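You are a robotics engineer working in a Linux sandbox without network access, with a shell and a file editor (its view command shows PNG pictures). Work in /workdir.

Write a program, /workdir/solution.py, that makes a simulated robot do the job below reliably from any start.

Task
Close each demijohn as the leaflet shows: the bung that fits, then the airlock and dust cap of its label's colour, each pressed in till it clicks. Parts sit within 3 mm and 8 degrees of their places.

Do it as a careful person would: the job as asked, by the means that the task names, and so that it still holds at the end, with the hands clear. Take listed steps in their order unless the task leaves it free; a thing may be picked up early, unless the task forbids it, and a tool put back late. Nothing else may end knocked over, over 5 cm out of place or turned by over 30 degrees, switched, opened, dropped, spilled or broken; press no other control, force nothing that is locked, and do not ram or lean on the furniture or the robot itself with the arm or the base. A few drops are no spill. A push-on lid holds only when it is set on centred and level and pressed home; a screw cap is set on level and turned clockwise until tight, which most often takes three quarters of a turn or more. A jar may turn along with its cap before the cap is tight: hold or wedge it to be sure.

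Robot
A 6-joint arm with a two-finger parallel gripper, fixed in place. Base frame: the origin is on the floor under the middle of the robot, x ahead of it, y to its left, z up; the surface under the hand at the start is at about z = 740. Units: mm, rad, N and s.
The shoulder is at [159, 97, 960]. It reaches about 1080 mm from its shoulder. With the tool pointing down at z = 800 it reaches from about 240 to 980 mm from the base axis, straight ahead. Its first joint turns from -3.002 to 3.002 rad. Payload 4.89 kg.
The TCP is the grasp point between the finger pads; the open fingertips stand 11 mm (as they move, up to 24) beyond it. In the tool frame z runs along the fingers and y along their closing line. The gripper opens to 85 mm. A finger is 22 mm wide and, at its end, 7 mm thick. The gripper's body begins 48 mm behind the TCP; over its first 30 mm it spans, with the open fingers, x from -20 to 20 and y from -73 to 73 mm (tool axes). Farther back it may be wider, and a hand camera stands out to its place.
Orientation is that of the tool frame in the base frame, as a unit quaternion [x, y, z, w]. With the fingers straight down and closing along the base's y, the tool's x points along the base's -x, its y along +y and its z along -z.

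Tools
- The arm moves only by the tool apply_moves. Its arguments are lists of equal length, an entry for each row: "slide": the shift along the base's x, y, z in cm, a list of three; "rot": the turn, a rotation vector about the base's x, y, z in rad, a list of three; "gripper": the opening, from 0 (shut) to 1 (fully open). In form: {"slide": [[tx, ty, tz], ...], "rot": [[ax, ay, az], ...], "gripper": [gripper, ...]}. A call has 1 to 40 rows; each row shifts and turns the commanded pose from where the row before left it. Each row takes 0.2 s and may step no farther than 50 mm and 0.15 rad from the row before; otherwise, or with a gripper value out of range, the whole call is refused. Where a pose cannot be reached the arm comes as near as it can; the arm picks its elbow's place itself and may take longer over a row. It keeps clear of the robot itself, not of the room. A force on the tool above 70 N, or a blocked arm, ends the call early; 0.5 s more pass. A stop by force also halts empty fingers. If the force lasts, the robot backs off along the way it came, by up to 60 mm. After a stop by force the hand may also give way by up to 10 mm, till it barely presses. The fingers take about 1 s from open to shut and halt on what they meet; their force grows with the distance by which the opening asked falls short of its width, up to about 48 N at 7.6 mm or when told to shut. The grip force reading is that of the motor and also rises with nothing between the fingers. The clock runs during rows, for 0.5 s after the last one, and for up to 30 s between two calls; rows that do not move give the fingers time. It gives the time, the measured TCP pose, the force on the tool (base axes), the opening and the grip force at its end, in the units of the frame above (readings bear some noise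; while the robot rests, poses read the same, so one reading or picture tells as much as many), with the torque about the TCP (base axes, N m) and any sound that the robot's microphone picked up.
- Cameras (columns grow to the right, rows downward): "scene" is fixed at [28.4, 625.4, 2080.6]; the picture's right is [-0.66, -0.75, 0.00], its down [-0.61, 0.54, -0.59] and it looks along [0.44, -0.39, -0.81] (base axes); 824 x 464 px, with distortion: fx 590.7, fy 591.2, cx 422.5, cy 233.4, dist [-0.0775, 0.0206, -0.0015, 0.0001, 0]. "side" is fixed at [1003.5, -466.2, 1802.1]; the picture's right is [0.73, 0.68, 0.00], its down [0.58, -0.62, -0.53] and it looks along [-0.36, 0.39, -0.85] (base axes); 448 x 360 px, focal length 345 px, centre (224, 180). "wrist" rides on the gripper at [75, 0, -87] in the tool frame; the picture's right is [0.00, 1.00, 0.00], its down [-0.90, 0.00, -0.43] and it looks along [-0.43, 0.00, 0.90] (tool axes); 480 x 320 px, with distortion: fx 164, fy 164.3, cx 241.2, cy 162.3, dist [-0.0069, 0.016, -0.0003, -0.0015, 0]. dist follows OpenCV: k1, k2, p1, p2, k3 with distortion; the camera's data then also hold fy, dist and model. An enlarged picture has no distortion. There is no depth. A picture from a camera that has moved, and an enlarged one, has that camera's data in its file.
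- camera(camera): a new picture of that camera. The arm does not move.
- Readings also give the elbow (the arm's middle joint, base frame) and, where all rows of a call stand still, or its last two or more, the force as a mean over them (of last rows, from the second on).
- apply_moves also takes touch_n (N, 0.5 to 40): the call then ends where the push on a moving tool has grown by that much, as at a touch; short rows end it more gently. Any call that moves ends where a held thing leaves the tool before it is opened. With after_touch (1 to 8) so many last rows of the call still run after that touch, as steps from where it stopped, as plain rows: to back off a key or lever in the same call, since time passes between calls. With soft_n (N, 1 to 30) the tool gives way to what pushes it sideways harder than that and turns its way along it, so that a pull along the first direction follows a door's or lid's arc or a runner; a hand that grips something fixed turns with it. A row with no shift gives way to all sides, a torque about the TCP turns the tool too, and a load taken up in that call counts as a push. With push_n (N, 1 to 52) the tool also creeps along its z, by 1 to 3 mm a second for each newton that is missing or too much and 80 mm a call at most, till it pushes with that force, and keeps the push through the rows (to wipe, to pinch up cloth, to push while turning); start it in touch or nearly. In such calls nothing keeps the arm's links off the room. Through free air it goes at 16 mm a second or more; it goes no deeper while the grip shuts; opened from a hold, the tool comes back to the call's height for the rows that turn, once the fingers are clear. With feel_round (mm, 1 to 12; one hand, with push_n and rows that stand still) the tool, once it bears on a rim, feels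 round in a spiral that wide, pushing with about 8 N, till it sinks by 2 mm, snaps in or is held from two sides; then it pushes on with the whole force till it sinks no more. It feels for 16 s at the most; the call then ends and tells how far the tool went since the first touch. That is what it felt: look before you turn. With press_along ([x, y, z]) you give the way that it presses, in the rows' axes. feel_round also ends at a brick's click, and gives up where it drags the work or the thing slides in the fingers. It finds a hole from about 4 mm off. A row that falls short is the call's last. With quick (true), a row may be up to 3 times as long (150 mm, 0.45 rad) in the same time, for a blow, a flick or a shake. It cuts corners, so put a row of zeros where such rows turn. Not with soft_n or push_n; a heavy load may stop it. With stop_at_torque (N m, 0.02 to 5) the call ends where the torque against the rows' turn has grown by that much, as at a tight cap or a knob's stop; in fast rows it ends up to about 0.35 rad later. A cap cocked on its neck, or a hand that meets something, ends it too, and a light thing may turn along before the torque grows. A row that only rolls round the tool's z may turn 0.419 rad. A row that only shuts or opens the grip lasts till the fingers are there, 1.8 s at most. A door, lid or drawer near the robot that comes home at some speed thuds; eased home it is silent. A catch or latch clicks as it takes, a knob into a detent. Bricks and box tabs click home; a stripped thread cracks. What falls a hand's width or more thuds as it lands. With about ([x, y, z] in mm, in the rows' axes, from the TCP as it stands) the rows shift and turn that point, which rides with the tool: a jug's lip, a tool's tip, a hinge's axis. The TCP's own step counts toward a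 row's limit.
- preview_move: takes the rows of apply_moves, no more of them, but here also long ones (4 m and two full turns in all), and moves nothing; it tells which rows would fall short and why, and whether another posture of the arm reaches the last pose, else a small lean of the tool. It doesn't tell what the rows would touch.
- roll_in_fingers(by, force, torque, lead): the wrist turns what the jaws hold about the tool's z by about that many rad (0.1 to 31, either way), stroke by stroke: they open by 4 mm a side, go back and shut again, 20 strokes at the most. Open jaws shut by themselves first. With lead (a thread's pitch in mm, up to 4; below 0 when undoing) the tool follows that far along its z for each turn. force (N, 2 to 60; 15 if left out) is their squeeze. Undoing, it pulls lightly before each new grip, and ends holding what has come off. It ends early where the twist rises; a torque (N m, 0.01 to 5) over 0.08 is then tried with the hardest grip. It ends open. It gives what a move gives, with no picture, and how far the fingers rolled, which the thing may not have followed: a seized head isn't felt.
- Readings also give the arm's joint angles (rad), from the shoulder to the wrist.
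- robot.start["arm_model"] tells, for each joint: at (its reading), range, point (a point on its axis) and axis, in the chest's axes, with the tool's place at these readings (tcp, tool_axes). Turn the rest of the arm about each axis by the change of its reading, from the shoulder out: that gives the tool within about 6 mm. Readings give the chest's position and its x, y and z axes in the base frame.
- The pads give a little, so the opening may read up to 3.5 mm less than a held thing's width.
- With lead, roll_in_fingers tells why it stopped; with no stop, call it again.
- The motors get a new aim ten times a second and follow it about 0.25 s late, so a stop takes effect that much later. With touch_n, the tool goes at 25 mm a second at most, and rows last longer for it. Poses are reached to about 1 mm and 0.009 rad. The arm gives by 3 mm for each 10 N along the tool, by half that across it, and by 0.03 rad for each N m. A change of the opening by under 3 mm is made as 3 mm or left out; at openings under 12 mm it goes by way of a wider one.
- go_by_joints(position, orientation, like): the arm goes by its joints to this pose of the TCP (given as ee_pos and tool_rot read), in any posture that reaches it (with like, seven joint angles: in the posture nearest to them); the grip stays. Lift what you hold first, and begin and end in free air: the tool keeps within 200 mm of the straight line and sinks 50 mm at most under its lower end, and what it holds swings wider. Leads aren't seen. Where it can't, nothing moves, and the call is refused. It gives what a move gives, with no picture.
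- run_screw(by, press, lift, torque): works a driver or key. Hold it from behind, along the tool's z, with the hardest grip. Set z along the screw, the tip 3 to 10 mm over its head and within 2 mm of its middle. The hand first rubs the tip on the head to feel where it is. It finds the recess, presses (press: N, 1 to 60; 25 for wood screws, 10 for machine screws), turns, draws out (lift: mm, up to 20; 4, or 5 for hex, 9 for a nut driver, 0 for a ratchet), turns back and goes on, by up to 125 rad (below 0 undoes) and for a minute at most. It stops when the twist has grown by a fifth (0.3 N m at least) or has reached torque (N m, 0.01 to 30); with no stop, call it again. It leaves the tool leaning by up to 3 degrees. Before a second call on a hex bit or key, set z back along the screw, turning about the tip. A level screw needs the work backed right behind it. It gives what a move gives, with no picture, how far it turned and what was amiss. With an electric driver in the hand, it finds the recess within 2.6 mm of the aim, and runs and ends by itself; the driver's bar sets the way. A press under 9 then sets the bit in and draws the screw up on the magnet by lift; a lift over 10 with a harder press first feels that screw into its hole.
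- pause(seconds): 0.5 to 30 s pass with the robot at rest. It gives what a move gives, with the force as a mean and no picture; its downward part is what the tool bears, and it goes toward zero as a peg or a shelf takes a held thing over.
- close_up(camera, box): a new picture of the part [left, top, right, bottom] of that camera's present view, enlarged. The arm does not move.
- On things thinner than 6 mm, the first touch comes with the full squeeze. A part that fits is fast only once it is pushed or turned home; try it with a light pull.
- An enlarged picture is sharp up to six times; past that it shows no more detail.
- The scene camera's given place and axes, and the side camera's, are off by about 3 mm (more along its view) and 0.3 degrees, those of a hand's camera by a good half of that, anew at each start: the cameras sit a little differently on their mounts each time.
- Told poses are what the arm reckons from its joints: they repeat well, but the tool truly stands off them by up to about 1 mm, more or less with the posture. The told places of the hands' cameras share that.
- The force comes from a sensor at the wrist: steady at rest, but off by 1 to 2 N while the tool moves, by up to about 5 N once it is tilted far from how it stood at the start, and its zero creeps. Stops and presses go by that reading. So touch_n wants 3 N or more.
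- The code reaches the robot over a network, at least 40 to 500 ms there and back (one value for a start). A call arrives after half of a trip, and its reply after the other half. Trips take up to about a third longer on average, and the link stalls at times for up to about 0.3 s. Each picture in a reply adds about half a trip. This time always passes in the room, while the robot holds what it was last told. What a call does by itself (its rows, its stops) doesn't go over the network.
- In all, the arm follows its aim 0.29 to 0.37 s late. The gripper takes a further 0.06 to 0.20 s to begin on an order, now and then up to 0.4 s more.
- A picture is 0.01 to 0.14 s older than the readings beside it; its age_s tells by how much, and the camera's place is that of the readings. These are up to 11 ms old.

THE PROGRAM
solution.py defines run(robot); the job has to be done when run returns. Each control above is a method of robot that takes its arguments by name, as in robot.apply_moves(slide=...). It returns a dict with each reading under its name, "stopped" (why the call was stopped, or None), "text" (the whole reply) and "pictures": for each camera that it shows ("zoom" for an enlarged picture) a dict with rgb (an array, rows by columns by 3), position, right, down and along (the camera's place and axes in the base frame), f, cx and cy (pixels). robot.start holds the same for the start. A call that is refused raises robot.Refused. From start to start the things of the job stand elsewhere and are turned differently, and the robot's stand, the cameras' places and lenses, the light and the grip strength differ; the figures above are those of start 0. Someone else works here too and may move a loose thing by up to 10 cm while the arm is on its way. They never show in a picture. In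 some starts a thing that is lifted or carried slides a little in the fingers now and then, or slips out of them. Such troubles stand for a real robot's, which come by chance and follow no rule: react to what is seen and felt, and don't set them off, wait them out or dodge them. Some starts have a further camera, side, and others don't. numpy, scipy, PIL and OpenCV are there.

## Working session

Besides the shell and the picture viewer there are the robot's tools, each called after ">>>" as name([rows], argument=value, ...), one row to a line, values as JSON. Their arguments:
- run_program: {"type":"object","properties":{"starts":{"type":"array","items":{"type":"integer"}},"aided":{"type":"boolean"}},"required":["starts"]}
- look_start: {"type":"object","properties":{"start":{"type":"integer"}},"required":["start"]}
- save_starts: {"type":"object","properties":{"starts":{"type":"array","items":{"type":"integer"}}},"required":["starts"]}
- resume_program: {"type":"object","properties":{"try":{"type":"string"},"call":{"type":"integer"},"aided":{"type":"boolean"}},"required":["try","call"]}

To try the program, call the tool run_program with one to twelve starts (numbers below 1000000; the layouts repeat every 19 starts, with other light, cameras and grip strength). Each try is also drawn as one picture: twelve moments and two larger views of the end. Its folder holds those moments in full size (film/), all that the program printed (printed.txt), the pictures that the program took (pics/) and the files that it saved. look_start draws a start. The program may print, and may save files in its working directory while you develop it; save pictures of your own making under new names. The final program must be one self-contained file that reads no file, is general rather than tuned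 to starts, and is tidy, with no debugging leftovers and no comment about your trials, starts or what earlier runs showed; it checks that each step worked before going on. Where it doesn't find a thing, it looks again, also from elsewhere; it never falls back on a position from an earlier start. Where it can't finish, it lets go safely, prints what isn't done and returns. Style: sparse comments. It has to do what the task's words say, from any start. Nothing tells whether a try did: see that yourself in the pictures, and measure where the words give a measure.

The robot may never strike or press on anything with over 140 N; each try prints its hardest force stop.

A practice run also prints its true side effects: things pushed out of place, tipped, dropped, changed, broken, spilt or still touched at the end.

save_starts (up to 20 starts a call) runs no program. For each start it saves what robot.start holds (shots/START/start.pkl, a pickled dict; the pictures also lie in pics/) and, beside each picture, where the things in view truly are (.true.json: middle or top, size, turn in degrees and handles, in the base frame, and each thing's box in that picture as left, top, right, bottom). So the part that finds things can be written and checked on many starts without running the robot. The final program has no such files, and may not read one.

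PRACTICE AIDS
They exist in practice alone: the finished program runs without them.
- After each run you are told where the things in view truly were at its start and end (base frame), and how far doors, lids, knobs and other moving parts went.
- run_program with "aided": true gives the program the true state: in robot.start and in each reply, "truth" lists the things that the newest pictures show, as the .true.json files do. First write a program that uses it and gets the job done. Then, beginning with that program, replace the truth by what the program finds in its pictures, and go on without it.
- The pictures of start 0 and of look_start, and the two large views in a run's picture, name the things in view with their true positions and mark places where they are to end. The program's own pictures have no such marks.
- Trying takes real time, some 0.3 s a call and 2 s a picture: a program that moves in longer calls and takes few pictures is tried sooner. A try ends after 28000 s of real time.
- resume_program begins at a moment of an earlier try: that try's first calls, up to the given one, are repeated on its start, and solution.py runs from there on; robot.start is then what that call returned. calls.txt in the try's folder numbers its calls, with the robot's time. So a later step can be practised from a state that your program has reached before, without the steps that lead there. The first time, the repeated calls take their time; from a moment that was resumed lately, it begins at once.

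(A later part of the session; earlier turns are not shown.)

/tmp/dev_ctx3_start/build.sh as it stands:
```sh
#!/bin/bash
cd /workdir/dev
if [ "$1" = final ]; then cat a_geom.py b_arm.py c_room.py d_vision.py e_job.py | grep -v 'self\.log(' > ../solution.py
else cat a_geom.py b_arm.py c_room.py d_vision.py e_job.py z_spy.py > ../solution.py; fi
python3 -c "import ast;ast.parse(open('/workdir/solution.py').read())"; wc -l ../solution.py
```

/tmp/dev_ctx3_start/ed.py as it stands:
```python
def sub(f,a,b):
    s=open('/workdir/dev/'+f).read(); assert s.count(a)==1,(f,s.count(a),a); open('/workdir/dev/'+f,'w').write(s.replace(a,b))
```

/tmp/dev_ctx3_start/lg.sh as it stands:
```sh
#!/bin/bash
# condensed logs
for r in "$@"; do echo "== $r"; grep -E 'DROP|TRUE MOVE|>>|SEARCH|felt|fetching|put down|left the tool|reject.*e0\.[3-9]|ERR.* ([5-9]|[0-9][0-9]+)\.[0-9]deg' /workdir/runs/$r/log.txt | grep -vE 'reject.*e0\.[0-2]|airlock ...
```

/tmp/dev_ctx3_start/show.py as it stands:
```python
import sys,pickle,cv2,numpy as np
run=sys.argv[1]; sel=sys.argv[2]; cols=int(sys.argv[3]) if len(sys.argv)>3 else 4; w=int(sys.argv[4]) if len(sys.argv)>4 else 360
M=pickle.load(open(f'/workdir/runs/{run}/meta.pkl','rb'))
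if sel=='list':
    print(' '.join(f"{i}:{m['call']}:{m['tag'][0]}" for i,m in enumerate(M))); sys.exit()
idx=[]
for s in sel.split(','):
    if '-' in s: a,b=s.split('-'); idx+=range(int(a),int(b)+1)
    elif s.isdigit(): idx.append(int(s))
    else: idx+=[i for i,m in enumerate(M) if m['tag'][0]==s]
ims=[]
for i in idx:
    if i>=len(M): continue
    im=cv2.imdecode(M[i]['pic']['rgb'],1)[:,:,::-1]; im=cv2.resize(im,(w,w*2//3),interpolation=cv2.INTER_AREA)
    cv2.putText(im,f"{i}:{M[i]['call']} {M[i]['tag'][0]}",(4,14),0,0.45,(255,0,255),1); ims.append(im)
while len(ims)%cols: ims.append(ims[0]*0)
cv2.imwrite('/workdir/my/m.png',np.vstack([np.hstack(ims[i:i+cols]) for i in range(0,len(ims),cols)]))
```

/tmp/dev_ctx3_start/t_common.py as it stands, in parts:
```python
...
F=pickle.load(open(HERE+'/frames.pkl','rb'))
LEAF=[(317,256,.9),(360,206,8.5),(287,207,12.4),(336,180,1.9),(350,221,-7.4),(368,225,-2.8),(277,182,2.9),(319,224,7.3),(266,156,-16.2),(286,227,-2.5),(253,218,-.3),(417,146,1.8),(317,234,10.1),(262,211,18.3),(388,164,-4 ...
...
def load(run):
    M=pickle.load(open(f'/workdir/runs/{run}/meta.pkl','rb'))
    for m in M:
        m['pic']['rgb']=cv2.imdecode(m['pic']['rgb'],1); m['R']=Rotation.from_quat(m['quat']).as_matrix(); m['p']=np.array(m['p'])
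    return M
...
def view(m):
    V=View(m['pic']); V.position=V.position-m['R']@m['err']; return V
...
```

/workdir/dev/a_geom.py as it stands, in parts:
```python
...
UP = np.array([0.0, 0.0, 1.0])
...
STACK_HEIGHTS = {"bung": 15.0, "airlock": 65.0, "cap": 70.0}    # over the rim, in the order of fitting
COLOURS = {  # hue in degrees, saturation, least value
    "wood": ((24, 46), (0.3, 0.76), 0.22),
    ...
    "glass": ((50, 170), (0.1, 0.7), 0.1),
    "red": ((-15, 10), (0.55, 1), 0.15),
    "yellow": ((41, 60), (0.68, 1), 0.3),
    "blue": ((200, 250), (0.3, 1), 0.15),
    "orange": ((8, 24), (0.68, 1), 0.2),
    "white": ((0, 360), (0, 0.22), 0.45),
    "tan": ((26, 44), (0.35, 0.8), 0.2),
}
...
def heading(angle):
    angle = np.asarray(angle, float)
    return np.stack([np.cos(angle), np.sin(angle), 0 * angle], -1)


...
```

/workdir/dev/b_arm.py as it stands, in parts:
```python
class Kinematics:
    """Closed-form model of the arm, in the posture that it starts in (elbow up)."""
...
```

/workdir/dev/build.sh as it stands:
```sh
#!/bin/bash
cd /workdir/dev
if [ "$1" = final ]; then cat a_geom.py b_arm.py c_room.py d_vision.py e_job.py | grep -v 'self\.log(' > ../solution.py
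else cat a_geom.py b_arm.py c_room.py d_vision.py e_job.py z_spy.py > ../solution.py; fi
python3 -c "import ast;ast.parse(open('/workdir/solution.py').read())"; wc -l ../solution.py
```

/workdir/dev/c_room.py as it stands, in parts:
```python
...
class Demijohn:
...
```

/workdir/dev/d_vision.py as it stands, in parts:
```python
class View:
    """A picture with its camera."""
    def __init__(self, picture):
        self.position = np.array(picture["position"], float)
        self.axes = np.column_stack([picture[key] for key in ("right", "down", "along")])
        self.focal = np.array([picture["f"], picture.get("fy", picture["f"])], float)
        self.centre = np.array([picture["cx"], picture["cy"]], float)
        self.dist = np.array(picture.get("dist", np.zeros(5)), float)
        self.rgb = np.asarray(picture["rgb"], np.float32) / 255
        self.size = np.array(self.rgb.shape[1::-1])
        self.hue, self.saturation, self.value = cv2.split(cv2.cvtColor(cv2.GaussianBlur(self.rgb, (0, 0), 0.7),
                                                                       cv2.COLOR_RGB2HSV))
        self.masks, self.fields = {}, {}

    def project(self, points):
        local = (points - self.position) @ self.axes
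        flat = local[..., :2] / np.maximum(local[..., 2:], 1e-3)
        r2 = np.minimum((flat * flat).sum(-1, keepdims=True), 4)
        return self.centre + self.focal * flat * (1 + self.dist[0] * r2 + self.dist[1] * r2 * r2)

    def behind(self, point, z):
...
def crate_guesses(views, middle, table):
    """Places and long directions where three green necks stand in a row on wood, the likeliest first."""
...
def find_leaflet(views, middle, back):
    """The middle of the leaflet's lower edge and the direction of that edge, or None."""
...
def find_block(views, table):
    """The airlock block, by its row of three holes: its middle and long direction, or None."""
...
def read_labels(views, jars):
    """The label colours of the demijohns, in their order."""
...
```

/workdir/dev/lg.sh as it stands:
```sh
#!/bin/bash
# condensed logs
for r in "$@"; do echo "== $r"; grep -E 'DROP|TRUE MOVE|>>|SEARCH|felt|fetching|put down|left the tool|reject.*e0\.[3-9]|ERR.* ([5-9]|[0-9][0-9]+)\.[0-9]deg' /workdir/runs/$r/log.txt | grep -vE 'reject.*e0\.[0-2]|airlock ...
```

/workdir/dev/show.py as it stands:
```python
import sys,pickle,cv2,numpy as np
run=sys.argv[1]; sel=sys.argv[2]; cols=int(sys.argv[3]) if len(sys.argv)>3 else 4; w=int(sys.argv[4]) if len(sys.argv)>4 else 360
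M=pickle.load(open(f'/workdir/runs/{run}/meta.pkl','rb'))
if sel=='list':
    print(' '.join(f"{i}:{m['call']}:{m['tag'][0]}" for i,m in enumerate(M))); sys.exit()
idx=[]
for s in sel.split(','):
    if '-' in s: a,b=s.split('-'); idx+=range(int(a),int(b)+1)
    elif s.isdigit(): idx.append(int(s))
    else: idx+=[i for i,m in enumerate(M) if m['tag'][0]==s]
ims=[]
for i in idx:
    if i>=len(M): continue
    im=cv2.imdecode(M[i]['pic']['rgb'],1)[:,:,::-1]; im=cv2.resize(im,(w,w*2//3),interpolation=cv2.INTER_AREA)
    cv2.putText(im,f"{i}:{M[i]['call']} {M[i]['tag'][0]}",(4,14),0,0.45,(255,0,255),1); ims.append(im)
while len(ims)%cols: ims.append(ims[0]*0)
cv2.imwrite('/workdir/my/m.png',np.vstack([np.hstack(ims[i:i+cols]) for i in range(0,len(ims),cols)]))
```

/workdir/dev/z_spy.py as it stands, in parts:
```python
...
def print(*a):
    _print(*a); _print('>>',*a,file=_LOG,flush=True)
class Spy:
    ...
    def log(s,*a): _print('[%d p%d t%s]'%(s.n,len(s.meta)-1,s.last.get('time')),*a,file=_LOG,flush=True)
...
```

```bash
cd /workdir/dev && python3 - <<'EOF'
from ed import sub
sub('a_geom.py','''    "red": ((-15, 10), (0.55, 1), 0.15),
    "yellow": ((41, 60), (0.68, 1), 0.3),''','''    "red": ((-15, 11), (0.55, 1), 0.15),
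    "yellow": ((41, 62), (0.66, 1), 0.3),''')
sub('a_geom.py','''    "orange": ((8, 24), (0.68, 1), 0.2),
    "white": ((0, 360), (0, 0.22), 0.45),
    "tan": ((26, 44), (0.35, 0.8), 0.2),''','''    "orange": ((8, 26), (0.64, 1), 0.2),
    "white": ((0, 360), (0, 0.25), 0.42),
    "tan": ((26, 47), (0.3, 0.8), 0.2),''')
sub('a_geom.py','''COLOURS = {  # hue''','''WOOD_SATURATION = 0.48
COLOURS = {  # hue''')
sub('d_vision.py','''        self.hue, self.saturation, self.value = cv2.split(cv2.cvtColor(cv2.GaussianBlur(self.rgb, (0, 0), 0.7),
                                                                       cv2.COLOR_RGB2HSV))
        self.masks, self.fields = {}, {}
''','''        self.masks, self.fields = {}, {}
        smooth = np.clip(cv2.GaussianBlur(self.rgb, (0, 0), 0.7), 0, 1)
        hue, saturation, self.value = cv2.split(cv2.cvtColor(smooth, cv2.COLOR_RGB2HSV))
        wood = saturation[(np.abs(hue - 36) < 12) & (saturation > 0.18) & (self.value > 0.35)]
        if wood.size > 0.1 * hue.size:      # strong light washes colours out: bring the wood back to its own
            smooth **= np.clip(np.log(1 - WOOD_SATURATION) / np.log(1.001 - np.median(wood)), 0.9, 1.8)
        self.hue, self.saturation, _ = cv2.split(cv2.cvtColor(smooth, cv2.COLOR_RGB2HSV))
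''')
EOF
cat t_c3.py; cat t_r1.py; cat t_b1.py
```

```text
from t_common import *
parts={p.name:p for p in make_parts()}
for run in sys.argv[1:]:
  for i,m in enumerate(load(run)):
    k=m['tag'][0]
    if k in('locate','hold','mouth') and isinstance(m['tag'][1],str) and m['tag'][1] in m['truth']:
        p=parts[m['tag'][1]]; t=m['truth'][p.name]; c,a=truth_pose(t); V=view(m); h=hider(m); c=c+(m['table']-740)*UP
        if not V.shows(V.project(c)): continue
        if k=='hold':
            R=m['R']; c0=m['p']+R@m['tag'][2]; a0=R@m['tag'][3]
            f=fit(V,p.shape,c0,a0,np.diag([2,.7,2])@R.T,hidden=h); g=fit(V,p.shape,c0,a0,np.diag([4,.7,4])@R.T,[0.12*R[:,1]],hidden=h)
            print(run,i,k,p.name,'e%.2f/%.2f f%.2f'%(f.edge,g.edge,f.fill),(f.centre-c)@R,(g.centre-c)@R,'turn %.1f'%np.degrees(np.arccos(min(1,g.axis@a0))),t['tilt'])
        elif k=='locate':
            f=fit_resting(V,p,c,a,3,h); print(run,i,k,p.name,'e%.2f f%.2f'%(f.edge,f.fill),f.centre-c)
        else:
            f=fit(V,p.shape,c,UP,np.diag([2,2,1.]),hidden=lambda P:(P[:,2]<c[2]-p.half+p.sinks)|h(P)); print(run,i,k,p.name,'e%.2f f%.2f'%(f.edge,f.fill),f.centre-c)
exec(open('/workdir/dev/t_common.py').read())
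import glob
parts={p.name:p for p in make_parts()}
out=[]
HARD={r[:3] for f in 'ab' for r in pickle.load(open(f'/tmp/r0{f}.pkl','rb')) if r[7]>0.28 and r[8]>0.3}
runs=sys.argv[2:]
for run in runs:
    M=load(run); seenneg=0; prev=None
    for i,m in enumerate(M):
        if m['tag'][0] not in('far',): continue
        V=view(m); H=hider(m); ray=V.axes@np.r_[(V.size/2-V.centre)/V.focal,1]; spot=V.position+ray*(m['table']+15-V.position[2])/ray[2]
        pos=[n for n,t in m['truth'].items() if n in parts and np.linalg.norm((np.array(t['centre'])-spot)[:2])<28 and t['centre'][2]<770]
        names=pos or [n for n in ('cork bung','silicone bung','rubber bung') if V.mask(parts[n].colour)[110:210,190:290].mean()>0.08]
        if not pos and prev is not None and np.linalg.norm(prev-spot)<10: continue
        if not pos: prev=spot
        for n in names:
            if 'bung' not in n and 'cap' not in n: continue
            if not pos and (run,i,n) not in HARD: continue
            t0=time.time(); f=recognise(V,parts[n],spot,m['table'],H); dt=time.time()-t0
            e=a=-1; tilt=-1
            if pos:
                tc,ta=truth_pose(m['truth'][n]); e=np.linalg.norm((f.centre-tc)[:2]); tilt=m['truth'][n]['tilt']
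                a=min(np.degrees(np.arccos(np.clip(f.axis@(ta*[s,s,1]),-1,1))) for s in(1,-1))
            out.append((run,i,n,bool(pos),tilt,e,a,f.edge,f.fill,f.spill,f.centre,f.axis,f.echo,np.linalg.norm(V.position-spot)))
            print(run,i,n,'POS' if pos else 'neg',tilt,'err %.1f %.0f'%(e,a),'e%.2f f%.2f s%.2f'%(f.edge,f.fill,f.spill),'x%.2f u%.2f d%.0f %.1fs'%(f.echo,f.edge-f.echo,out[-1][-1],dt),flush=True)
pickle.dump(out,open(sys.argv[1],'wb'))
exec(open('/workdir/dev/t_common.py').read())
ims=[]
for run,st in (('014_start8',8),('014_start17',17),('014_start5',5),('014_start0',0),('013_start3',3),('013_start14',14)):
    M=load(run); s,K,room,parts,o,u,v=setup(st); n=0; last=None
    for i,m in enumerate(M):
        t=m['truth'].get('cork bung')
        if m['tag'][0]!='wide' or not t or t['centre'][2]>770 or m['pic']['position'][2]>1500: continue
        V=view(m); tc=np.array(t['centre']); 
        if not V.shows(V.project(tc),12) or room.hides(V.position,tc): continue
        if last is not None and any(np.linalg.norm(l-V.position)<20 for l in last): continue
        last=(last or [])+[V.position]
        for p in parts: p.centre=np.array(m['truth'][p.name]['centre']) if p.name in m['truth'] and p.name!='cork bung' else None
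        B=V.bumps(755); G=[b for b in B if room.distance(b)>10 and not room.hides(V.position,b) and np.linalg.norm((b-o)[:2])<520]
        d=[np.linalg.norm((b-tc)[:2]) for b in G]
        print(run,i,'tilt',t['tilt'],len(B),len(G),'rank',int(np.argmin(d)) if d else None,'d %.0f'%min(d,default=-1))
        if t['tilt']>1 and len(ims)<12:
            im=draw(V,None,None,f'{run} {i}')
            for k,b in enumerate(G): cv2.putText(im,str(k),tuple(V.project(b).astype(int).tolist()),0,0.5,(255,0,255),2)
            ims.append(im)
montage(ims,3)
```

```bash
cd /workdir/dev && cat > t_all.py <<'EOF'
from t_common import *
ids=(list(range(38))+list(range(100,160)))[int(sys.argv[1])::2]
for i in ids:
    s=pickle.load(open(f'../shots/{i}/start.pkl','rb')); K=Kinematics(s)
    x,y,a=F[i%19]; u=heading(np.radians(a+90)); v=heading(np.radians(a)); o=np.array([x,y,740.])
    out=[]
    for cams in (('scene','wrist','side'),('scene','wrist')):
        views=[View(s['pictures'][c]) for c in cams]
        G=crate_guesses(views,K.base*[1,1,0],740); d=[np.linalg.norm(m-o) for m,_ in G]; k=int(np.argmin(d))
        out.append('rank %d d %.0f ang %.0f'%(k,d[k],np.degrees(np.arccos(min(1,abs(G[k][1]@u))))))
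        L=find_leaflet(views,o,v); lu,lv,la=LEAF[i%19]
        out.append('leaf %s'%('None' if L is None else '%.0f'%np.linalg.norm(L[0]-(o+lu*u+lv*v))))
        jars=[Demijohn(o+k*125*u+196*UP) for k in (1,0,-1)]
        try: out.append(''.join(c[0] for c in read_labels(views,jars)))
        except Trouble: out.append('nolabel')
    print(i,*out,flush=True)
EOF
(OMP_NUM_THREADS=1 python3 t_all.py 0 > /tmp/a0.txt &  OMP_NUM_THREADS=1 python3 t_all.py 1 > /tmp/a1.txt; wait); sort -n /tmp/a0.txt /tmp/a1.txt | awk '{bad=($3>0||$5>25||$7>8||$9=="None"||$9>25||$10!="ryb"||$12>0||$14>25||$16>8||$18=="None"||$18>25||$19!="ryb"); if(bad)print}' ; cat /tmp/a0.txt /tmp/a1.txt | wc -l
```

```text
22 rank 0 d 4 ang 0 leaf 2 nolabel rank 0 d 4 ang 0 leaf 2 nolabel
142 rank 0 d 4 ang 0 leaf 8 ryb rank 0 d 4 ang 0 leaf 8 nolabel
158 rank 0 d 5 ang 0 leaf 2 ryb rank 0 d 12 ang 0 leaf 7 nolabel
98
```

```bash
cd /workdir/dev && ./build.sh && python3 - <<'EOF'
from t_common import *
import glob
for r in sorted(glob.glob('/workdir/runs/016*')):
    run=r.split('/')[-1]; M=load(run)
    print(run,[ (i,find_block([view(m)],m['table']) is not None) for i,m in enumerate(M[:26]) if m['tag'][0]=='wide'])
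EOF
grep -h 'survey' ../runs/016*/log.txt | cut -c1-220; ./lg.sh 016_start2 016_start4 016_start6 016_start7 016_start9; grep -c "blocked\|leant" ../runs/016*/texts.txt
```

```text
1625 ../solution.py
016_start1 [(4, False), (9, False), (10, False), (13, False), (17, True), (18, False), (19, False), (20, True), (23, False), (24, False), (25, True)]
016_start2 [(4, False), (8, False), (10, False), (13, False), (17, True), (19, False), (20, True), (21, False)]
016_start4 [(4, False), (10, False), (13, False), (19, False), (23, True), (25, False)]
016_start6 [(4, False), (12, False), (18, False), (22, False), (25, True)]
016_start7 [(4, False), (10, False), (12, False), (13, False), (18, True), (22, False), (23, False), (24, True)]
016_start9 [(4, False), (9, False), (10, False), (12, False), (16, True), (18, True), (19, False), (20, False)]
[31 p20 t82.3] survey ['blue', 'yellow', 'red'] block None leaflet (array([950. , 458.9, 742. ]), array([-0.1,  1. ,  0. ])) missing ['rubber bung']
[32 p21 t85.8] survey ['blue', 'yellow', 'red'] block (array([ 665.7, -210.6,  739.5]), array([-1., -0.,  0.])) leaflet (array([902.2, 389. , 739.5]), array([-0.2,  1. ,  0. ])) missing []
[38 p27 t107.2] survey ['blue', 'yellow', 'red'] block (array([689.7, 179.4, 740.5]), array([0.7, 0.7, 0. ])) leaflet (array([398.7, 823.6, 740.5]), array([-0.6,  0.8,  0. ])) missing []
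[40 p29 t107.3] survey ['blue', 'yellow', 'red'] block (array([ 779.6, -334.5,  740.1]), array([-1. , -0.1,  0. ])) leaflet (array([978.3, 276.1, 740.1]), array([-0.,  1.,  0.])) missing []
[35 p24 t92.5] survey ['blue', 'yellow', 'red'] block (array([ 764.4, -309.4,  742.1]), array([-1.,  0.,  0.])) leaflet (array([1016.6,  317.7,  742.1]), array([-0.1,  1. ,  0. ])) missing []
[31 p20 t83.6] survey ['blue', 'yellow', 'red'] block (array([ 250.8, -689.7,  743.4]), array([-0.7,  0.7,  0. ])) leaflet (array([ 855.5, -448.8,  743.4]), array([0.7, 0.7, 0. ])) missing []
== 016_start2
[20 p12 t57.3] reject red airlock e0.31 f0.55 s0.00 x0.06 [561.4 -35.2 755.3] [ 0.1 -1.   0. ] ERR [ 2.4 -0.2 -0.7] 1.0deg
[54 p25 t150.4] felt 10.7 [-2.4 -0.5  7.5] [ -1.9  -1.1 -10.7]
[108 p31 t274.9] felt 10.3 [0.6 0.8 7.3] [ -1.1  -0.4 -10.3]
>> all three demijohns are closed
>> calls 264 pics 50 cpu 66
== 016_start4
[19 p12 t55.8] reject silicone bung e0.30 f0.77 s0.33 x0.30 [ 180.4 1168.   755. ] [-0.9 -0.5  0. ] ERR [-390.6  640.     0. ] 90.0deg
[84 p34 t225.9] felt 9.9 [ 0.7 -2.8  6.3] [-0.6 -0.7 -9.9]
[130 p38 t324.6] put down blue airlock
>> all three demijohns are closed
>> calls 279 pics 59 cpu 87
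== 016_start6
[16 p10 t27.8] reject red airlock e0.31 f0.90 s0.00 x0.26 [618.4  85.2 775.3] [ 0.  0. -1.] ERR [-313.6  290.2   19.3] 90.0deg
[27 p19 t78.9] reject rubber bung e0.37 f0.17 s0.07 x0.31 [ 924.7 -214.6  759.4] [ 0.8 -0.6  0.3] ERR [ 317.7 -208.6    4.4] 74.0deg
[47 p30 t126.4] fetching yellow dust cap
[56 p31 t149.6] put down yellow dust cap
[165 p45 t386.4] put down blue airlock
>> all three demijohns are closed
>> calls 288 pics 62 cpu 94
== 016_start7
[18 p11 t55.7] reject silicone bung e0.41 f0.65 s0.16 x0.39 [1109.3  760.5  756.2] [-0.9  0.3  0. ] ERR [458.3 688.5   1.2] 90.0deg
[42 p25 t113.7] fetching blue dust cap
[50 p26 t136.6] put down blue dust cap
[96 p33 t234.0] felt 11.8 [-0.7 -0.2  7.1] [ -1.1  -0.1 -11.8]
>> all three demijohns are closed
>> calls 276 pics 55 cpu 79
== 016_start9
[38 p21 t108.5] fetching red dust cap
[46 p22 t131.9] put down red dust cap
[121 p33 t307.3] felt 7.8 [-2.7  2.4  9. ] [-0.7  0.3 -7.8]
[137 p33 t342.6] TRUE MOVE blue airlock [256.0, -383.0, 756.0] [305.0, -457.0, 756.0] 90
[137 p34 t342.6] SEARCH blue airlock [ 255.8 -383.2  755.6]
[155 p39 t387.2] felt 20.8 [-1.1  0.   7.2] [  0.4  -2.3 -20.8]
[169 p40 t423.9] HEARD thud STOP stopped in row 26: the held thing left the tool; the commanded pose is now the measured one gap 0.0 at [467.3, -655.3, 1016.0] F [-1.8, 0
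>> red airlock: the move was stopped (stopped in row 26: the held thing left the tool; the commanded pose is now the measured one)
[170 p40 t425.6] SEARCH red airlock [ 467.3 -655.2 1015.6]
[173 p40 t432.2] TRUE MOVE red airlock [125.0, -668.0, 756.0] [356.0, -727.0, 756.0] 90
[181 p43 t449.2] put down red airlock
[198 p46 t497.3] HEARD None STOP stopped in row 5: the held thing left the tool; the commanded pose is now the measured one gap 0.0 at [550.0, -128.0, 803.1] F [-1.5, 1.0
>> red airlock: the move was stopped (stopped in row 5: the held thing left the tool; the commanded pose is now the measured one)
[199 p46 t499.0] SEARCH red airlock [ 550.  -128.   803.1]
[202 p46 t505.6] TRUE MOVE red airlock [591.0, -137.0, 756.0] [569.0, -133.0, 756.0] 90
>> all three demijohns are closed
>> calls 322 pics 64 cpu 78
../runs/016_start1/texts.txt:0
../runs/016_start2/texts.txt:0
../runs/016_start4/texts.txt:0
../runs/016_start6/texts.txt:0
../runs/016_start7/texts.txt:0
../runs/016_start9/texts.txt:0
```

>>> run_program(starts=[1,10,11,12,13,18,22,31], aided=true)

```text
start 1: the program ran to its end; ended at 581 s after 252 calls; force stops 0; side effects: none; picture: runs/020_start1/film.png
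truly, at the start (base frame, mm): rubber bung middle [516.0, 341.0, 755.0], turned 110.0 degrees; cork bung middle [529.0, 196.0, 755.0], turned -169.0 degrees; silicone bung middle [675.0, 366.0, 755.0], turned 9.0 degrees; red airlock middle [879.0, -19.0, 756.0], turned -70.0 degrees; yellow airlock middle [920.0, -147.0, 756.0], turned 166.0 degrees; blue airlock middle [535.0, -42.0, 756.0], turned 167.0 degrees; red dust cap middle [612.0, 352.0, 747.0], turned 180.0 degrees; yellow dust cap middle [742.0, 466.0, 747.0], turned -163.0 degrees; blue dust cap middle [584.0, 87.0, 747.0], turned 111.0 degrees
truly, at the end (base frame, mm): rubber bung middle [745.0, 225.0, 936.0], turned 101.0 degrees; cork bung middle [745.0, 100.0, 936.0], turned 180.0 degrees; silicone bung middle [745.0, -25.0, 936.0], turned -46.0 degrees; red airlock middle [745.0, 225.0, 966.0], turned 86.0 degrees; yellow airlock middle [745.0, 100.0, 966.0], turned 91.0 degrees; blue airlock middle [745.0, -25.0, 966.0], turned 81.0 degrees; red dust cap middle [745.0, 225.0, 999.0], turned -170.0 degrees; yellow dust cap middle [871.0, 244.0, 759.0], turned 83.0 degrees; blue dust cap middle [745.0, -25.0, 999.0], turned 101.0 degrees; demijohn carrier middle [745.0, 100.0, 838.0], turned -90.0 degrees
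yellow dust cap: the move was stopped (stopped in row 9: the held thing left the tool; the commanded pose is now the measured one)
yellow dust cap: it can't be grasped where it lies
yellow dust cap: it can't be grasped where it lies
not done: yellow dust cap
calls 252 pics 56 cpu 75

start 10: the program ran to its end; ended at 602 s after 280 calls; force stops 0; side effects: none; picture: runs/020_start10/film.png
truly, at the start (base frame, mm): rubber bung middle [779.0, -370.0, 755.0], turned 171.0 degrees; cork bung middle [486.0, -409.0, 755.0], turned -77.0 degrees; silicone bung middle [645.0, -89.0, 755.0], turned -32.0 degrees; red airlock middle [636.0, -807.0, 756.0], turned -96.0 degrees; yellow airlock middle [401.0, -745.0, 756.0], turned 51.0 degrees; blue airlock middle [810.0, -622.0, 756.0], turned -114.0 degrees; red dust cap middle [580.0, -50.0, 747.0], turned 13.0 degrees; yellow dust cap middle [730.0, -95.0, 747.0], turned 41.0 degrees; blue dust cap middle [562.0, -138.0, 747.0], turned -111.0 degrees
truly, at the end (base frame, mm): rubber bung middle [645.0, -275.0, 936.0], turned 179.0 degrees; cork bung middle [645.0, -400.0, 936.0], turned -86.0 degrees; silicone bung middle [645.0, -525.0, 936.0], turned -50.0 degrees; red airlock middle [645.0, -275.0, 966.0], turned 50.0 degrees; yellow airlock middle [645.0, -400.0, 966.0], turned 61.0 degrees; blue airlock middle [645.0, -525.0, 966.0], turned 73.0 degrees; red dust cap middle [645.0, -275.0, 999.0], turned -7.0 degrees; yellow dust cap middle [645.0, -400.0, 999.0], turned 12.0 degrees; blue dust cap middle [645.0, -525.0, 999.0], turned -121.0 degrees; demijohn carrier middle [645.0, -400.0, 838.0], turned -90.0 degrees
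all three demijohns are closed
calls 280 pics 52 cpu 61

start 11: the program ran to its end; ended at 651 s after 274 calls; force stops 0; side effects: none; picture: runs/020_start11/film.png
truly, at the start (base frame, mm): rubber bung middle [584.0, -278.0, 755.0], turned -25.0 degrees; cork bung middle [406.0, -482.0, 755.0], turned -145.0 degrees; silicone bung middle [796.0, -181.0, 755.0], turned 178.0 degrees; red airlock middle [298.0, -542.0, 756.0], turned 34.0 degrees; yellow airlock middle [383.0, -355.0, 756.0], turned 166.0 degrees; blue airlock middle [602.0, -656.0, 756.0], turned -36.0 degrees; red dust cap middle [509.0, -377.0, 747.0], turned 165.0 degrees; yellow dust cap middle [740.0, -254.0, 747.0], turned 169.0 degrees; blue dust cap middle [787.0, -364.0, 747.0], turned -133.0 degrees
truly, at the end (base frame, mm): rubber bung middle [651.0, -403.0, 936.0], turned -49.0 degrees; cork bung middle [562.0, -491.0, 936.0], turned -153.0 degrees; silicone bung middle [474.0, -580.0, 936.0], turned 128.0 degrees; red airlock middle [651.0, -403.0, 966.0], turned 40.0 degrees; yellow airlock middle [562.0, -491.0, 966.0], turned 43.0 degrees; blue airlock middle [474.0, -580.0, 966.0], turned 20.0 degrees; red dust cap middle [651.0, -403.0, 999.0], turned 145.0 degrees; yellow dust cap middle [562.0, -491.0, 999.0], turned 168.0 degrees; blue dust cap middle [474.0, -580.0, 999.0], turned -122.0 degrees; demijohn carrier middle [562.0, -491.0, 838.0], turned -135.0 degrees
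yellow dust cap: the move was stopped (stopped in row 5: the held thing left the tool; the commanded pose is now the measured one)
all three demijohns are closed
calls 274 pics 56 cpu 74

start 12: the program ran to its end; ended at 608 s after 279 calls; force stops 0; side effects: none; picture: runs/020_start12/film.png
truly, at the start (base frame, mm): rubber bung middle [734.0, 330.0, 755.0], turned 7.0 degrees; cork bung middle [568.0, -64.0, 755.0], turned -144.0 degrees; silicone bung middle [513.0, 337.0, 755.0], turned -39.0 degrees; red airlock middle [852.0, -143.0, 756.0], turned -73.0 degrees; yellow airlock middle [478.0, -43.0, 756.0], turned 168.0 degrees; blue airlock middle [480.0, -284.0, 756.0], turned 144.0 degrees; red dust cap middle [890.0, 31.0, 747.0], turned 97.0 degrees; yellow dust cap middle [470.0, 141.0, 747.0], turned -78.0 degrees; blue dust cap middle [843.0, 261.0, 747.0], turned 50.0 degrees; demijohn carrier middle [695.0, 0.0, 838.0], turned -90.0 degrees
truly, at the end (base frame, mm): rubber bung middle [695.0, 125.0, 936.0], turned -11.0 degrees; cork bung middle [695.0, 0.0, 936.0], turned -154.0 degrees; silicone bung middle [695.0, -125.0, 936.0], turned -92.0 degrees; red airlock middle [695.0, 125.0, 966.0], turned -44.0 degrees; yellow airlock middle [695.0, 0.0, 966.0], turned 80.0 degrees; blue airlock middle [695.0, -125.0, 966.0], turned 70.0 degrees; red dust cap middle [695.0, 125.0, 999.0], turned 77.0 degrees; yellow dust cap middle [695.0, 0.0, 999.0], turned -89.0 degrees; blue dust cap middle [695.0, -125.0, 999.0], turned 60.0 degrees; demijohn carrier middle [695.0, 0.0, 838.0], turned -90.0 degrees
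red airlock: the move was stopped (stopped in row 31: the held thing left the tool; the commanded pose is now the measured one)
all three demijohns are closed
calls 279 pics 59 cpu 79

start 13: the program ran to its end; ended at 640 s after 261 calls; force stops 0; side effects: none; picture: runs/020_start13/film.png
truly, at the start (base frame, mm): rubber bung middle [774.0, -319.0, 755.0], turned -127.0 degrees; cork bung middle [627.0, -250.0, 755.0], turned 5.0 degrees; silicone bung middle [739.0, -380.0, 755.0], turned -4.0 degrees; red airlock middle [171.0, -772.0, 756.0], turned -99.0 degrees; yellow airlock middle [257.0, -849.0, 756.0], turned -63.0 degrees; blue airlock middle [387.0, -445.0, 756.0], turned -15.0 degrees; red dust cap middle [732.0, -111.0, 747.0], turned 168.0 degrees; yellow dust cap middle [916.0, -217.0, 747.0], turned 50.0 degrees; blue dust cap middle [567.0, -323.0, 747.0], turned -38.0 degrees; demijohn carrier middle [527.0, -527.0, 838.0], turned -135.0 degrees
truly, at the end (base frame, mm): rubber bung middle [615.0, -438.0, 936.0], turned -150.0 degrees; cork bung middle [527.0, -527.0, 936.0], turned -4.0 degrees; silicone bung middle [438.0, -615.0, 936.0], turned -6.0 degrees; red airlock middle [615.0, -438.0, 966.0], turned 42.0 degrees; yellow airlock middle [527.0, -527.0, 966.0], turned 31.0 degrees; blue airlock middle [438.0, -615.0, 966.0], turned 20.0 degrees; red dust cap middle [615.0, -438.0, 999.0], turned 139.0 degrees; yellow dust cap middle [527.0, -527.0, 999.0], turned 10.0 degrees; blue dust cap middle [438.0, -615.0, 999.0], turned -68.0 degrees; demijohn carrier middle [527.0, -527.0, 838.0], turned -135.0 degrees
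all three demijohns are closed
calls 261 pics 49 cpu 58

start 18: the program ran to its end; ended at 575 s after 264 calls; force stops 0; side effects: none; picture: runs/020_start18/film.png
truly, at the start (base frame, mm): rubber bung middle [94.0, 681.0, 755.0], turned -120.0 degrees; cork bung middle [197.0, 806.0, 755.0], turned 121.0 degrees; silicone bung middle [315.0, 491.0, 755.0], turned -169.0 degrees; red airlock middle [416.0, 388.0, 756.0], turned 112.0 degrees; yellow airlock middle [732.0, 548.0, 756.0], turned -13.0 degrees; blue airlock middle [642.0, 648.0, 756.0], turned -14.0 degrees; red dust cap middle [237.0, 502.0, 747.0], turned -66.0 degrees; yellow dust cap middle [181.0, 636.0, 747.0], turned -105.0 degrees; blue dust cap middle [296.0, 844.0, 747.0], turned 110.0 degrees
truly, at the end (base frame, mm): rubber bung middle [369.0, 688.0, 936.0], turned -140.0 degrees; cork bung middle [457.0, 599.0, 936.0], turned 99.0 degrees; silicone bung middle [545.0, 510.0, 936.0], turned -148.0 degrees; red airlock middle [369.0, 688.0, 966.0], turned 149.0 degrees; yellow airlock middle [457.0, 599.0, 966.0], turned 140.0 degrees; blue airlock middle [545.0, 510.0, 966.0], turned 111.0 degrees; red dust cap middle [369.0, 688.0, 999.0], turned -67.0 degrees; yellow dust cap middle [457.0, 599.0, 999.0], turned -124.0 degrees; blue dust cap middle [545.0, 510.0, 999.0], turned 160.0 degrees; demijohn carrier middle [457.0, 599.0, 838.0], turned -45.0 degrees
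blue dust cap: the fingers did not get hold of it
all three demijohns are closed
calls 264 pics 53 cpu 68

start 22: the program ran to its end; ended at 574 s after 245 calls; force stops 0; side effects: none; picture: runs/020_start22/film.png
truly, at the start (base frame, mm): rubber bung middle [663.0, 319.0, 755.0], turned -75.0 degrees; cork bung middle [558.0, 337.0, 755.0], turned -177.0 degrees; silicone bung middle [591.0, 126.0, 755.0], turned -101.0 degrees; red airlock middle [878.0, -173.0, 756.0], turned -166.0 degrees; yellow airlock middle [733.0, -408.0, 756.0], turned -178.0 degrees; blue airlock middle [462.0, -308.0, 756.0], turned 86.0 degrees; red dust cap middle [516.0, 171.0, 747.0], turned 75.0 degrees; yellow dust cap middle [711.0, 450.0, 747.0], turned -21.0 degrees; blue dust cap middle [792.0, 283.0, 747.0], turned -41.0 degrees; demijohn carrier middle [695.0, 0.0, 838.0], turned -90.0 degrees; airlock block middle [638.0, -293.0, 752.0], turned -94.0 degrees
truly, at the end (base frame, mm): rubber bung middle [695.0, 125.0, 936.0], turned -95.0 degrees; cork bung middle [695.0, 0.0, 936.0], turned 152.0 degrees; silicone bung middle [695.0, -125.0, 936.0], turned -125.0 degrees; red airlock middle [695.0, 125.0, 966.0], turned 83.0 degrees; yellow airlock middle [695.0, 0.0, 966.0], turned 78.0 degrees; blue airlock middle [695.0, -125.0, 966.0], turned -149.0 degrees; red dust cap middle [695.0, 125.0, 999.0], turned 75.0 degrees; yellow dust cap middle [695.0, 0.0, 999.0], turned -51.0 degrees; blue dust cap middle [695.0, -125.0, 1000.0], turned -141.0 degrees; demijohn carrier middle [695.0, 0.0, 838.0], turned -90.0 degrees
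all three demijohns are closed
calls 245 pics 56 cpu 80

start 31: the program ran to its end; ended at 563 s after 261 calls; force stops 0; side effects: none; picture: runs/020_start31/film.png
truly, at the start (base frame, mm): rubber bung middle [734.0, 330.0, 755.0], turned 7.0 degrees; cork bung middle [568.0, -64.0, 755.0], turned -144.0 degrees; silicone bung middle [513.0, 337.0, 755.0], turned -39.0 degrees; red airlock middle [852.0, -143.0, 756.0], turned -73.0 degrees; yellow airlock middle [478.0, -43.0, 756.0], turned 168.0 degrees; blue airlock middle [480.0, -284.0, 756.0], turned 144.0 degrees; red dust cap middle [890.0, 31.0, 747.0], turned 97.0 degrees; yellow dust cap middle [470.0, 141.0, 747.0], turned -78.0 degrees; blue dust cap middle [843.0, 261.0, 747.0], turned 50.0 degrees; demijohn carrier middle [695.0, 0.0, 838.0], turned -90.0 degrees
truly, at the end (base frame, mm): rubber bung middle [695.0, 125.0, 936.0], turned -10.0 degrees; cork bung middle [695.0, 0.0, 936.0], turned -150.0 degrees; silicone bung middle [695.0, -125.0, 936.0], turned -79.0 degrees; red airlock middle [695.0, 125.0, 966.0], turned 76.0 degrees; yellow airlock middle [695.0, 0.0, 966.0], turned 78.0 degrees; blue airlock middle [695.0, -125.0, 966.0], turned 69.0 degrees; red dust cap middle [695.0, 125.0, 999.0], turned 86.0 degrees; yellow dust cap middle [695.0, 0.0, 999.0], turned -89.0 degrees; blue dust cap middle [695.0, -125.0, 999.0], turned 59.0 degrees; demijohn carrier middle [695.0, 0.0, 838.0], turned -90.0 degrees
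all three demijohns are closed
calls 261 pics 54 cpu 69
```

```bash
cd /workdir && tail -22 runs/020_start1/log.txt | cut -c1-220; echo; grep -n -A14 'picked blue dust' runs/020_start22/log.txt | cut -c1-220; dev/lg.sh 020_start{10,11,12,13,18,22,31}; grep -c "blocked\|leant" runs/020*/texts.txt; python3 dev/show.py 020_start1 47-55 3 480
```

```text
[212 p45 t497.8] picked yellow dust cap straight True hold [-0.1 -0.  19.7] [ 0.2  0.  -1. ] gap 37.7 26.0
[213 p45 t500.4] HEARD thud STOP stopped in row 9: the held thing left the tool; the commanded pose is now the measured one gap 31.2 at [705.6, 449.0, 1037.3] F [0.7, -1.1, -1.2]
>> yellow dust cap: the move was stopped (stopped in row 9: the held thing left the tool; the commanded pose is now the measured one)
[214 p45 t502.0] SEARCH yellow dust cap [ 705.5  449.  1037.4]
[217 p45 t506.8] TRUE MOVE yellow dust cap [742.0, 466.0, 747.0] [871.0, 244.0, 759.0] 91
[222 p50 t511.3] accept yellow dust cap e0.53 f0.97 s0.01 x0.33 [872.2 244.2 759.4] [-1.   0.1  0. ] ERR [1.2 0.2 0.4] 178.1deg
[222 p50 t511.3] SEARCH yellow dust cap [872.2 244.2 759.4]
[225 p52 t517.7] accept yellow dust cap e0.54 f0.98 s0.00 x0.23 [871.7 244.2 759.5] [-1.   0.1  0. ] ERR [0.7 0.2 0.5] 178.5deg
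>> yellow dust cap: it can't be grasped where it lies
[228 p53 t531.0] accept blue dust cap e0.69 f0.95 s0.00 x0.14 [584.4  86.9 746.3] [0. 0. 1.] ERR [ 0.4 -0.1 -0.7] 0.0deg
[232 p53 t540.1] picked blue dust cap straight True hold [ 0.1 -0.  17.1] [-0.  0. -1.] gap 37.7 30.3
[234 p54 t545.9] hold blue dust cap ['e0.70 f0.98 s0.00 x0.13', 'e0.70 f1.00 s0.00 x0.13'] moved [0.1 0.3 0.2] turned 0.0 gap 37.7 30.4 ERR [ 0.1  0.2 -0.8] 0.3deg
[235 p55 t545.9] mouth off [ 0.1 -0.2 -1.4]
[235 p55 t545.9] mouth e0.72 f0.61 s0.00 x0.20 ERR [ 0.5  0.2 -1.1] 0.0deg
[238 p55 t553.4] depth blue dust cap 7.3 [0.3 0.  9.6]
[245 p55 t567.7] touch top [0.2 0.1 1.9] [ 0.6 -0.1  1. ]
[248 p55 t572.0] HEARD snap STOP None gap 12.7 at [745.5, -24.6, 1031.1] F [-0.9, -0.1, 17.6]
[248 p55 t572.0] pressed [ 745.5  -24.6 1031.1] [-0.6 -0.3 17.6] True
[248 p55 t572.0] top at [0.1 0.  0.4]
>> yellow dust cap: it can't be grasped where it lies
>> not done: yellow dust cap
>> calls 252 pics 56 cpu 75

82:[185 p47 t447.9] picked blue dust cap straight True hold [-1.3  0.  22.5] [ 0.4  0.  -0.9] gap 37.5 29.2
83-[187 p48 t453.6] hold blue dust cap ['e0.62 f0.94 s0.00 x0.06', 'e0.66 f0.97 s0.00 x0.10'] moved [-0. -1.  0.] turned 0.0 gap 37.5 29.9 ERR [-0.8 -0.7  1.6] 0.1deg
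84-[188 p49 t453.6] mouth off [-0.6 -0.4 -0.1]
85-[188 p49 t453.6] mouth e0.74 f0.71 s0.07 x0.32 ERR [-0.6 -0.4 -0.3] 0.0deg
86-[191 p49 t460.9] depth blue dust cap 6.0 [ 0.1 -0.3 15.3]
87-[192 p49 t462.6] HEARD snap STOP None gap 51.5 at [702.3, -127.5, 1022.7] F [0.3, -0.6, 1.9]
88-[195 p50 t470.4] accept red dust cap e0.65 f0.95 s0.00 x0.13 [515.4 170.4 746.6] [0. 0. 1.] ERR [-0.6 -0.6 -0.4] 0.0deg
89-[199 p50 t479.9] picked red dust cap straight True hold [ 1.  -0.  19.1] [-0.  0. -1.] gap 37.5 25.3
90-[201 p51 t485.4] hold red dust cap ['e0.64 f0.98 s0.00 x0.10', 'e0.64 f0.97 s0.00 x0.10'] moved [-0.3 -0.9 -0.9] turned 0.0 gap 37.5 25.1 ERR [-0.  -1.1 -1. ] 0.6deg
91-[202 p52 t485.4] mouth off [ 0.1 -0.   0.2]
92-[202 p52 t485.4] mouth e0.59 f0.60 s0.00 x0.33 ERR [-0.6 -0.6  0. ] 0.0deg
93-[205 p52 t492.9] depth red dust cap 8.3 [-0.5 -0.3  8.9]
94-[212 p52 t507.4] touch top [0.2 1.2 1.6] [-0.2  0.3  1.7]
95-[216 p52 t513.0] HEARD snap STOP None gap 13.5 at [694.5, 125.4, 1030.1] F [-2.9, 0.5, 27.6]
96-[216 p52 t513.0] pressed [ 694.5  125.4 1030.1] [-3.4  0.2 27.1] True
== 020_start10
[38 p21 t94.0] fetching blue airlock
[46 p22 t116.7] put down blue airlock
[67 p26 t169.8] felt 9.5 [-1.9  1.9  6.7] [-0.4  0.5 -9.5]
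[126 p32 t278.1] felt 10.3 [-2.2  1.8  7.3] [ -0.7   0.4 -10.3]
>> all three demijohns are closed
>> calls 280 pics 52 cpu 61
== 020_start11
[58 p28 t156.3] felt 10.4 [-1.   2.7  7.1] [ -0.9   1.1 -10.4]
[242 p50 t577.5] HEARD None STOP stopped in row 5: the held thing left the tool; the commanded pose is now the measured one gap 31.2 at [740.0, -254.1, 804.1] F [0.5, -0.
>> yellow dust cap: the move was stopped (stopped in row 5: the held thing left the tool; the commanded pose is now the measured one)
[243 p50 t579.4] SEARCH yellow dust cap [ 740.1 -254.1  804. ]
[246 p50 t585.1] TRUE MOVE yellow dust cap [740.0, -254.0, 747.0] [747.0, -265.0, 747.0] 0
>> all three demijohns are closed
>> calls 274 pics 56 cpu 74
== 020_start12
[18 p11 t44.7] reject cork bung e0.30 f0.99 s0.98 x0.26 [758.2 176.  759.8] [ 0.9 -0.5  0. ] ERR [190.2 240.    4.8] 90.0deg
[19 p12 t44.7] reject cork bung e0.31 f0.99 s0.97 x0.27 [759.5 178.  759.7] [ 0.8 -0.5  0. ] ERR [191.5 242.    4.7] 90.0deg
[57 p28 t144.2] felt 10.1 [-1.4  1.9  7.5] [ -0.6  -0.6 -10.1]
[85 p31 t199.9] felt 10.7 [-1.3  1.1  7.1] [ -1.2  -0.5 -10.7]
[149 p38 t331.5] put down red airlock
[150 p38 t338.5] HEARD thud STOP stopped in row 31: the held thing left the tool; the commanded pose is now the measured one gap 0.0 at [453.2, 400.6, 930.2] F [0.8, 1.0,
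>> red airlock: the move was stopped (stopped in row 31: the held thing left the tool; the commanded pose is now the measured one)
[151 p38 t340.1] SEARCH red airlock [453.2 400.6 930.2]
[154 p38 t345.3] TRUE MOVE red airlock [852.0, -143.0, 756.0] [712.0, 523.0, 756.0] 90
[245 p52 t539.0] TRUE MOVE yellow dust cap [470.0, 141.0, 747.0] [392.0, 115.0, 747.0] 0
[245 p53 t539.0] SEARCH yellow dust cap [470.2 142.3 747. ]
>> all three demijohns are closed
>> calls 279 pics 59 cpu 79
== 020_start13
[84 p27 t222.7] felt 10.4 [-0.6  1.4  7. ] [ -0.2   0.5 -10.4]
>> all three demijohns are closed
>> calls 261 pics 49 cpu 58
== 020_start18
[106 p33 t242.7] felt 10.8 [-0.3 -0.4  7.2] [ -0.7  -1.  -10.8]
>> blue dust cap: the fingers did not get hold of it
>> all three demijohns are closed
>> calls 264 pics 53 cpu 68
== 020_start22
[11 p5 t28.0] reject rubber bung e0.32 f0.10 s0.01 x0.24 [515.5 174.8 757.3] [0. 0. 1.] ERR [-147.5 -144.2    2.3] 0.0deg
[20 p13 t60.0] reject silicone bung e0.35 f0.00 s0.00 x0.34 [1086.1  800.9  756.6] [ 0.9 -0.5  0. ] ERR [495.1 674.9   1.6] 90.0deg
[21 p14 t60.0] reject silicone bung e0.34 f0.42 s0.02 x0.31 [947.1 757.7 757.1] [ 1.  -0.3  0. ] ERR [356.1 631.7   2.1] 90.0deg
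[24 p16 t70.1] reject silicone bung e0.55 f0.70 s0.11 x0.51 [1326.7   -3.2  757. ] [ 0. -1.  0.] ERR [ 735.7 -129.2    2. ] 90.0deg
[84 p34 t216.4] felt 11.0 [-2.2 -0.9  7.4] [ -0.1  -0.  -11. ]
>> all three demijohns are closed
>> calls 245 pics 56 cpu 80
== 020_start31
[18 p10 t43.9] reject cork bung e0.31 f0.99 s1.00 x0.27 [1245.9  109.1  758.4] [ 0.3 -0.9  0. ] ERR [677.9 173.1   3.4] 90.0deg
[43 p23 t109.0] TRUE MOVE rubber bung [734.0, 330.0, 755.0] [684.0, 399.0, 755.0] 0
[43 p24 t109.0] SEARCH rubber bung [734.3 330.6 755.8]
[61 p29 t150.5] felt 11.4 [-2.1  0.3  7.6] [ -0.3  -0.1 -11.4]
>> all three demijohns are closed
>> calls 261 pics 54 cpu 69
runs/020_start1/texts.txt:0
runs/020_start10/texts.txt:0
runs/020_start11/texts.txt:0
runs/020_start12/texts.txt:0
runs/020_start13/texts.txt:0
runs/020_start18/texts.txt:2
runs/020_start22/texts.txt:0
runs/020_start31/texts.txt:0
```

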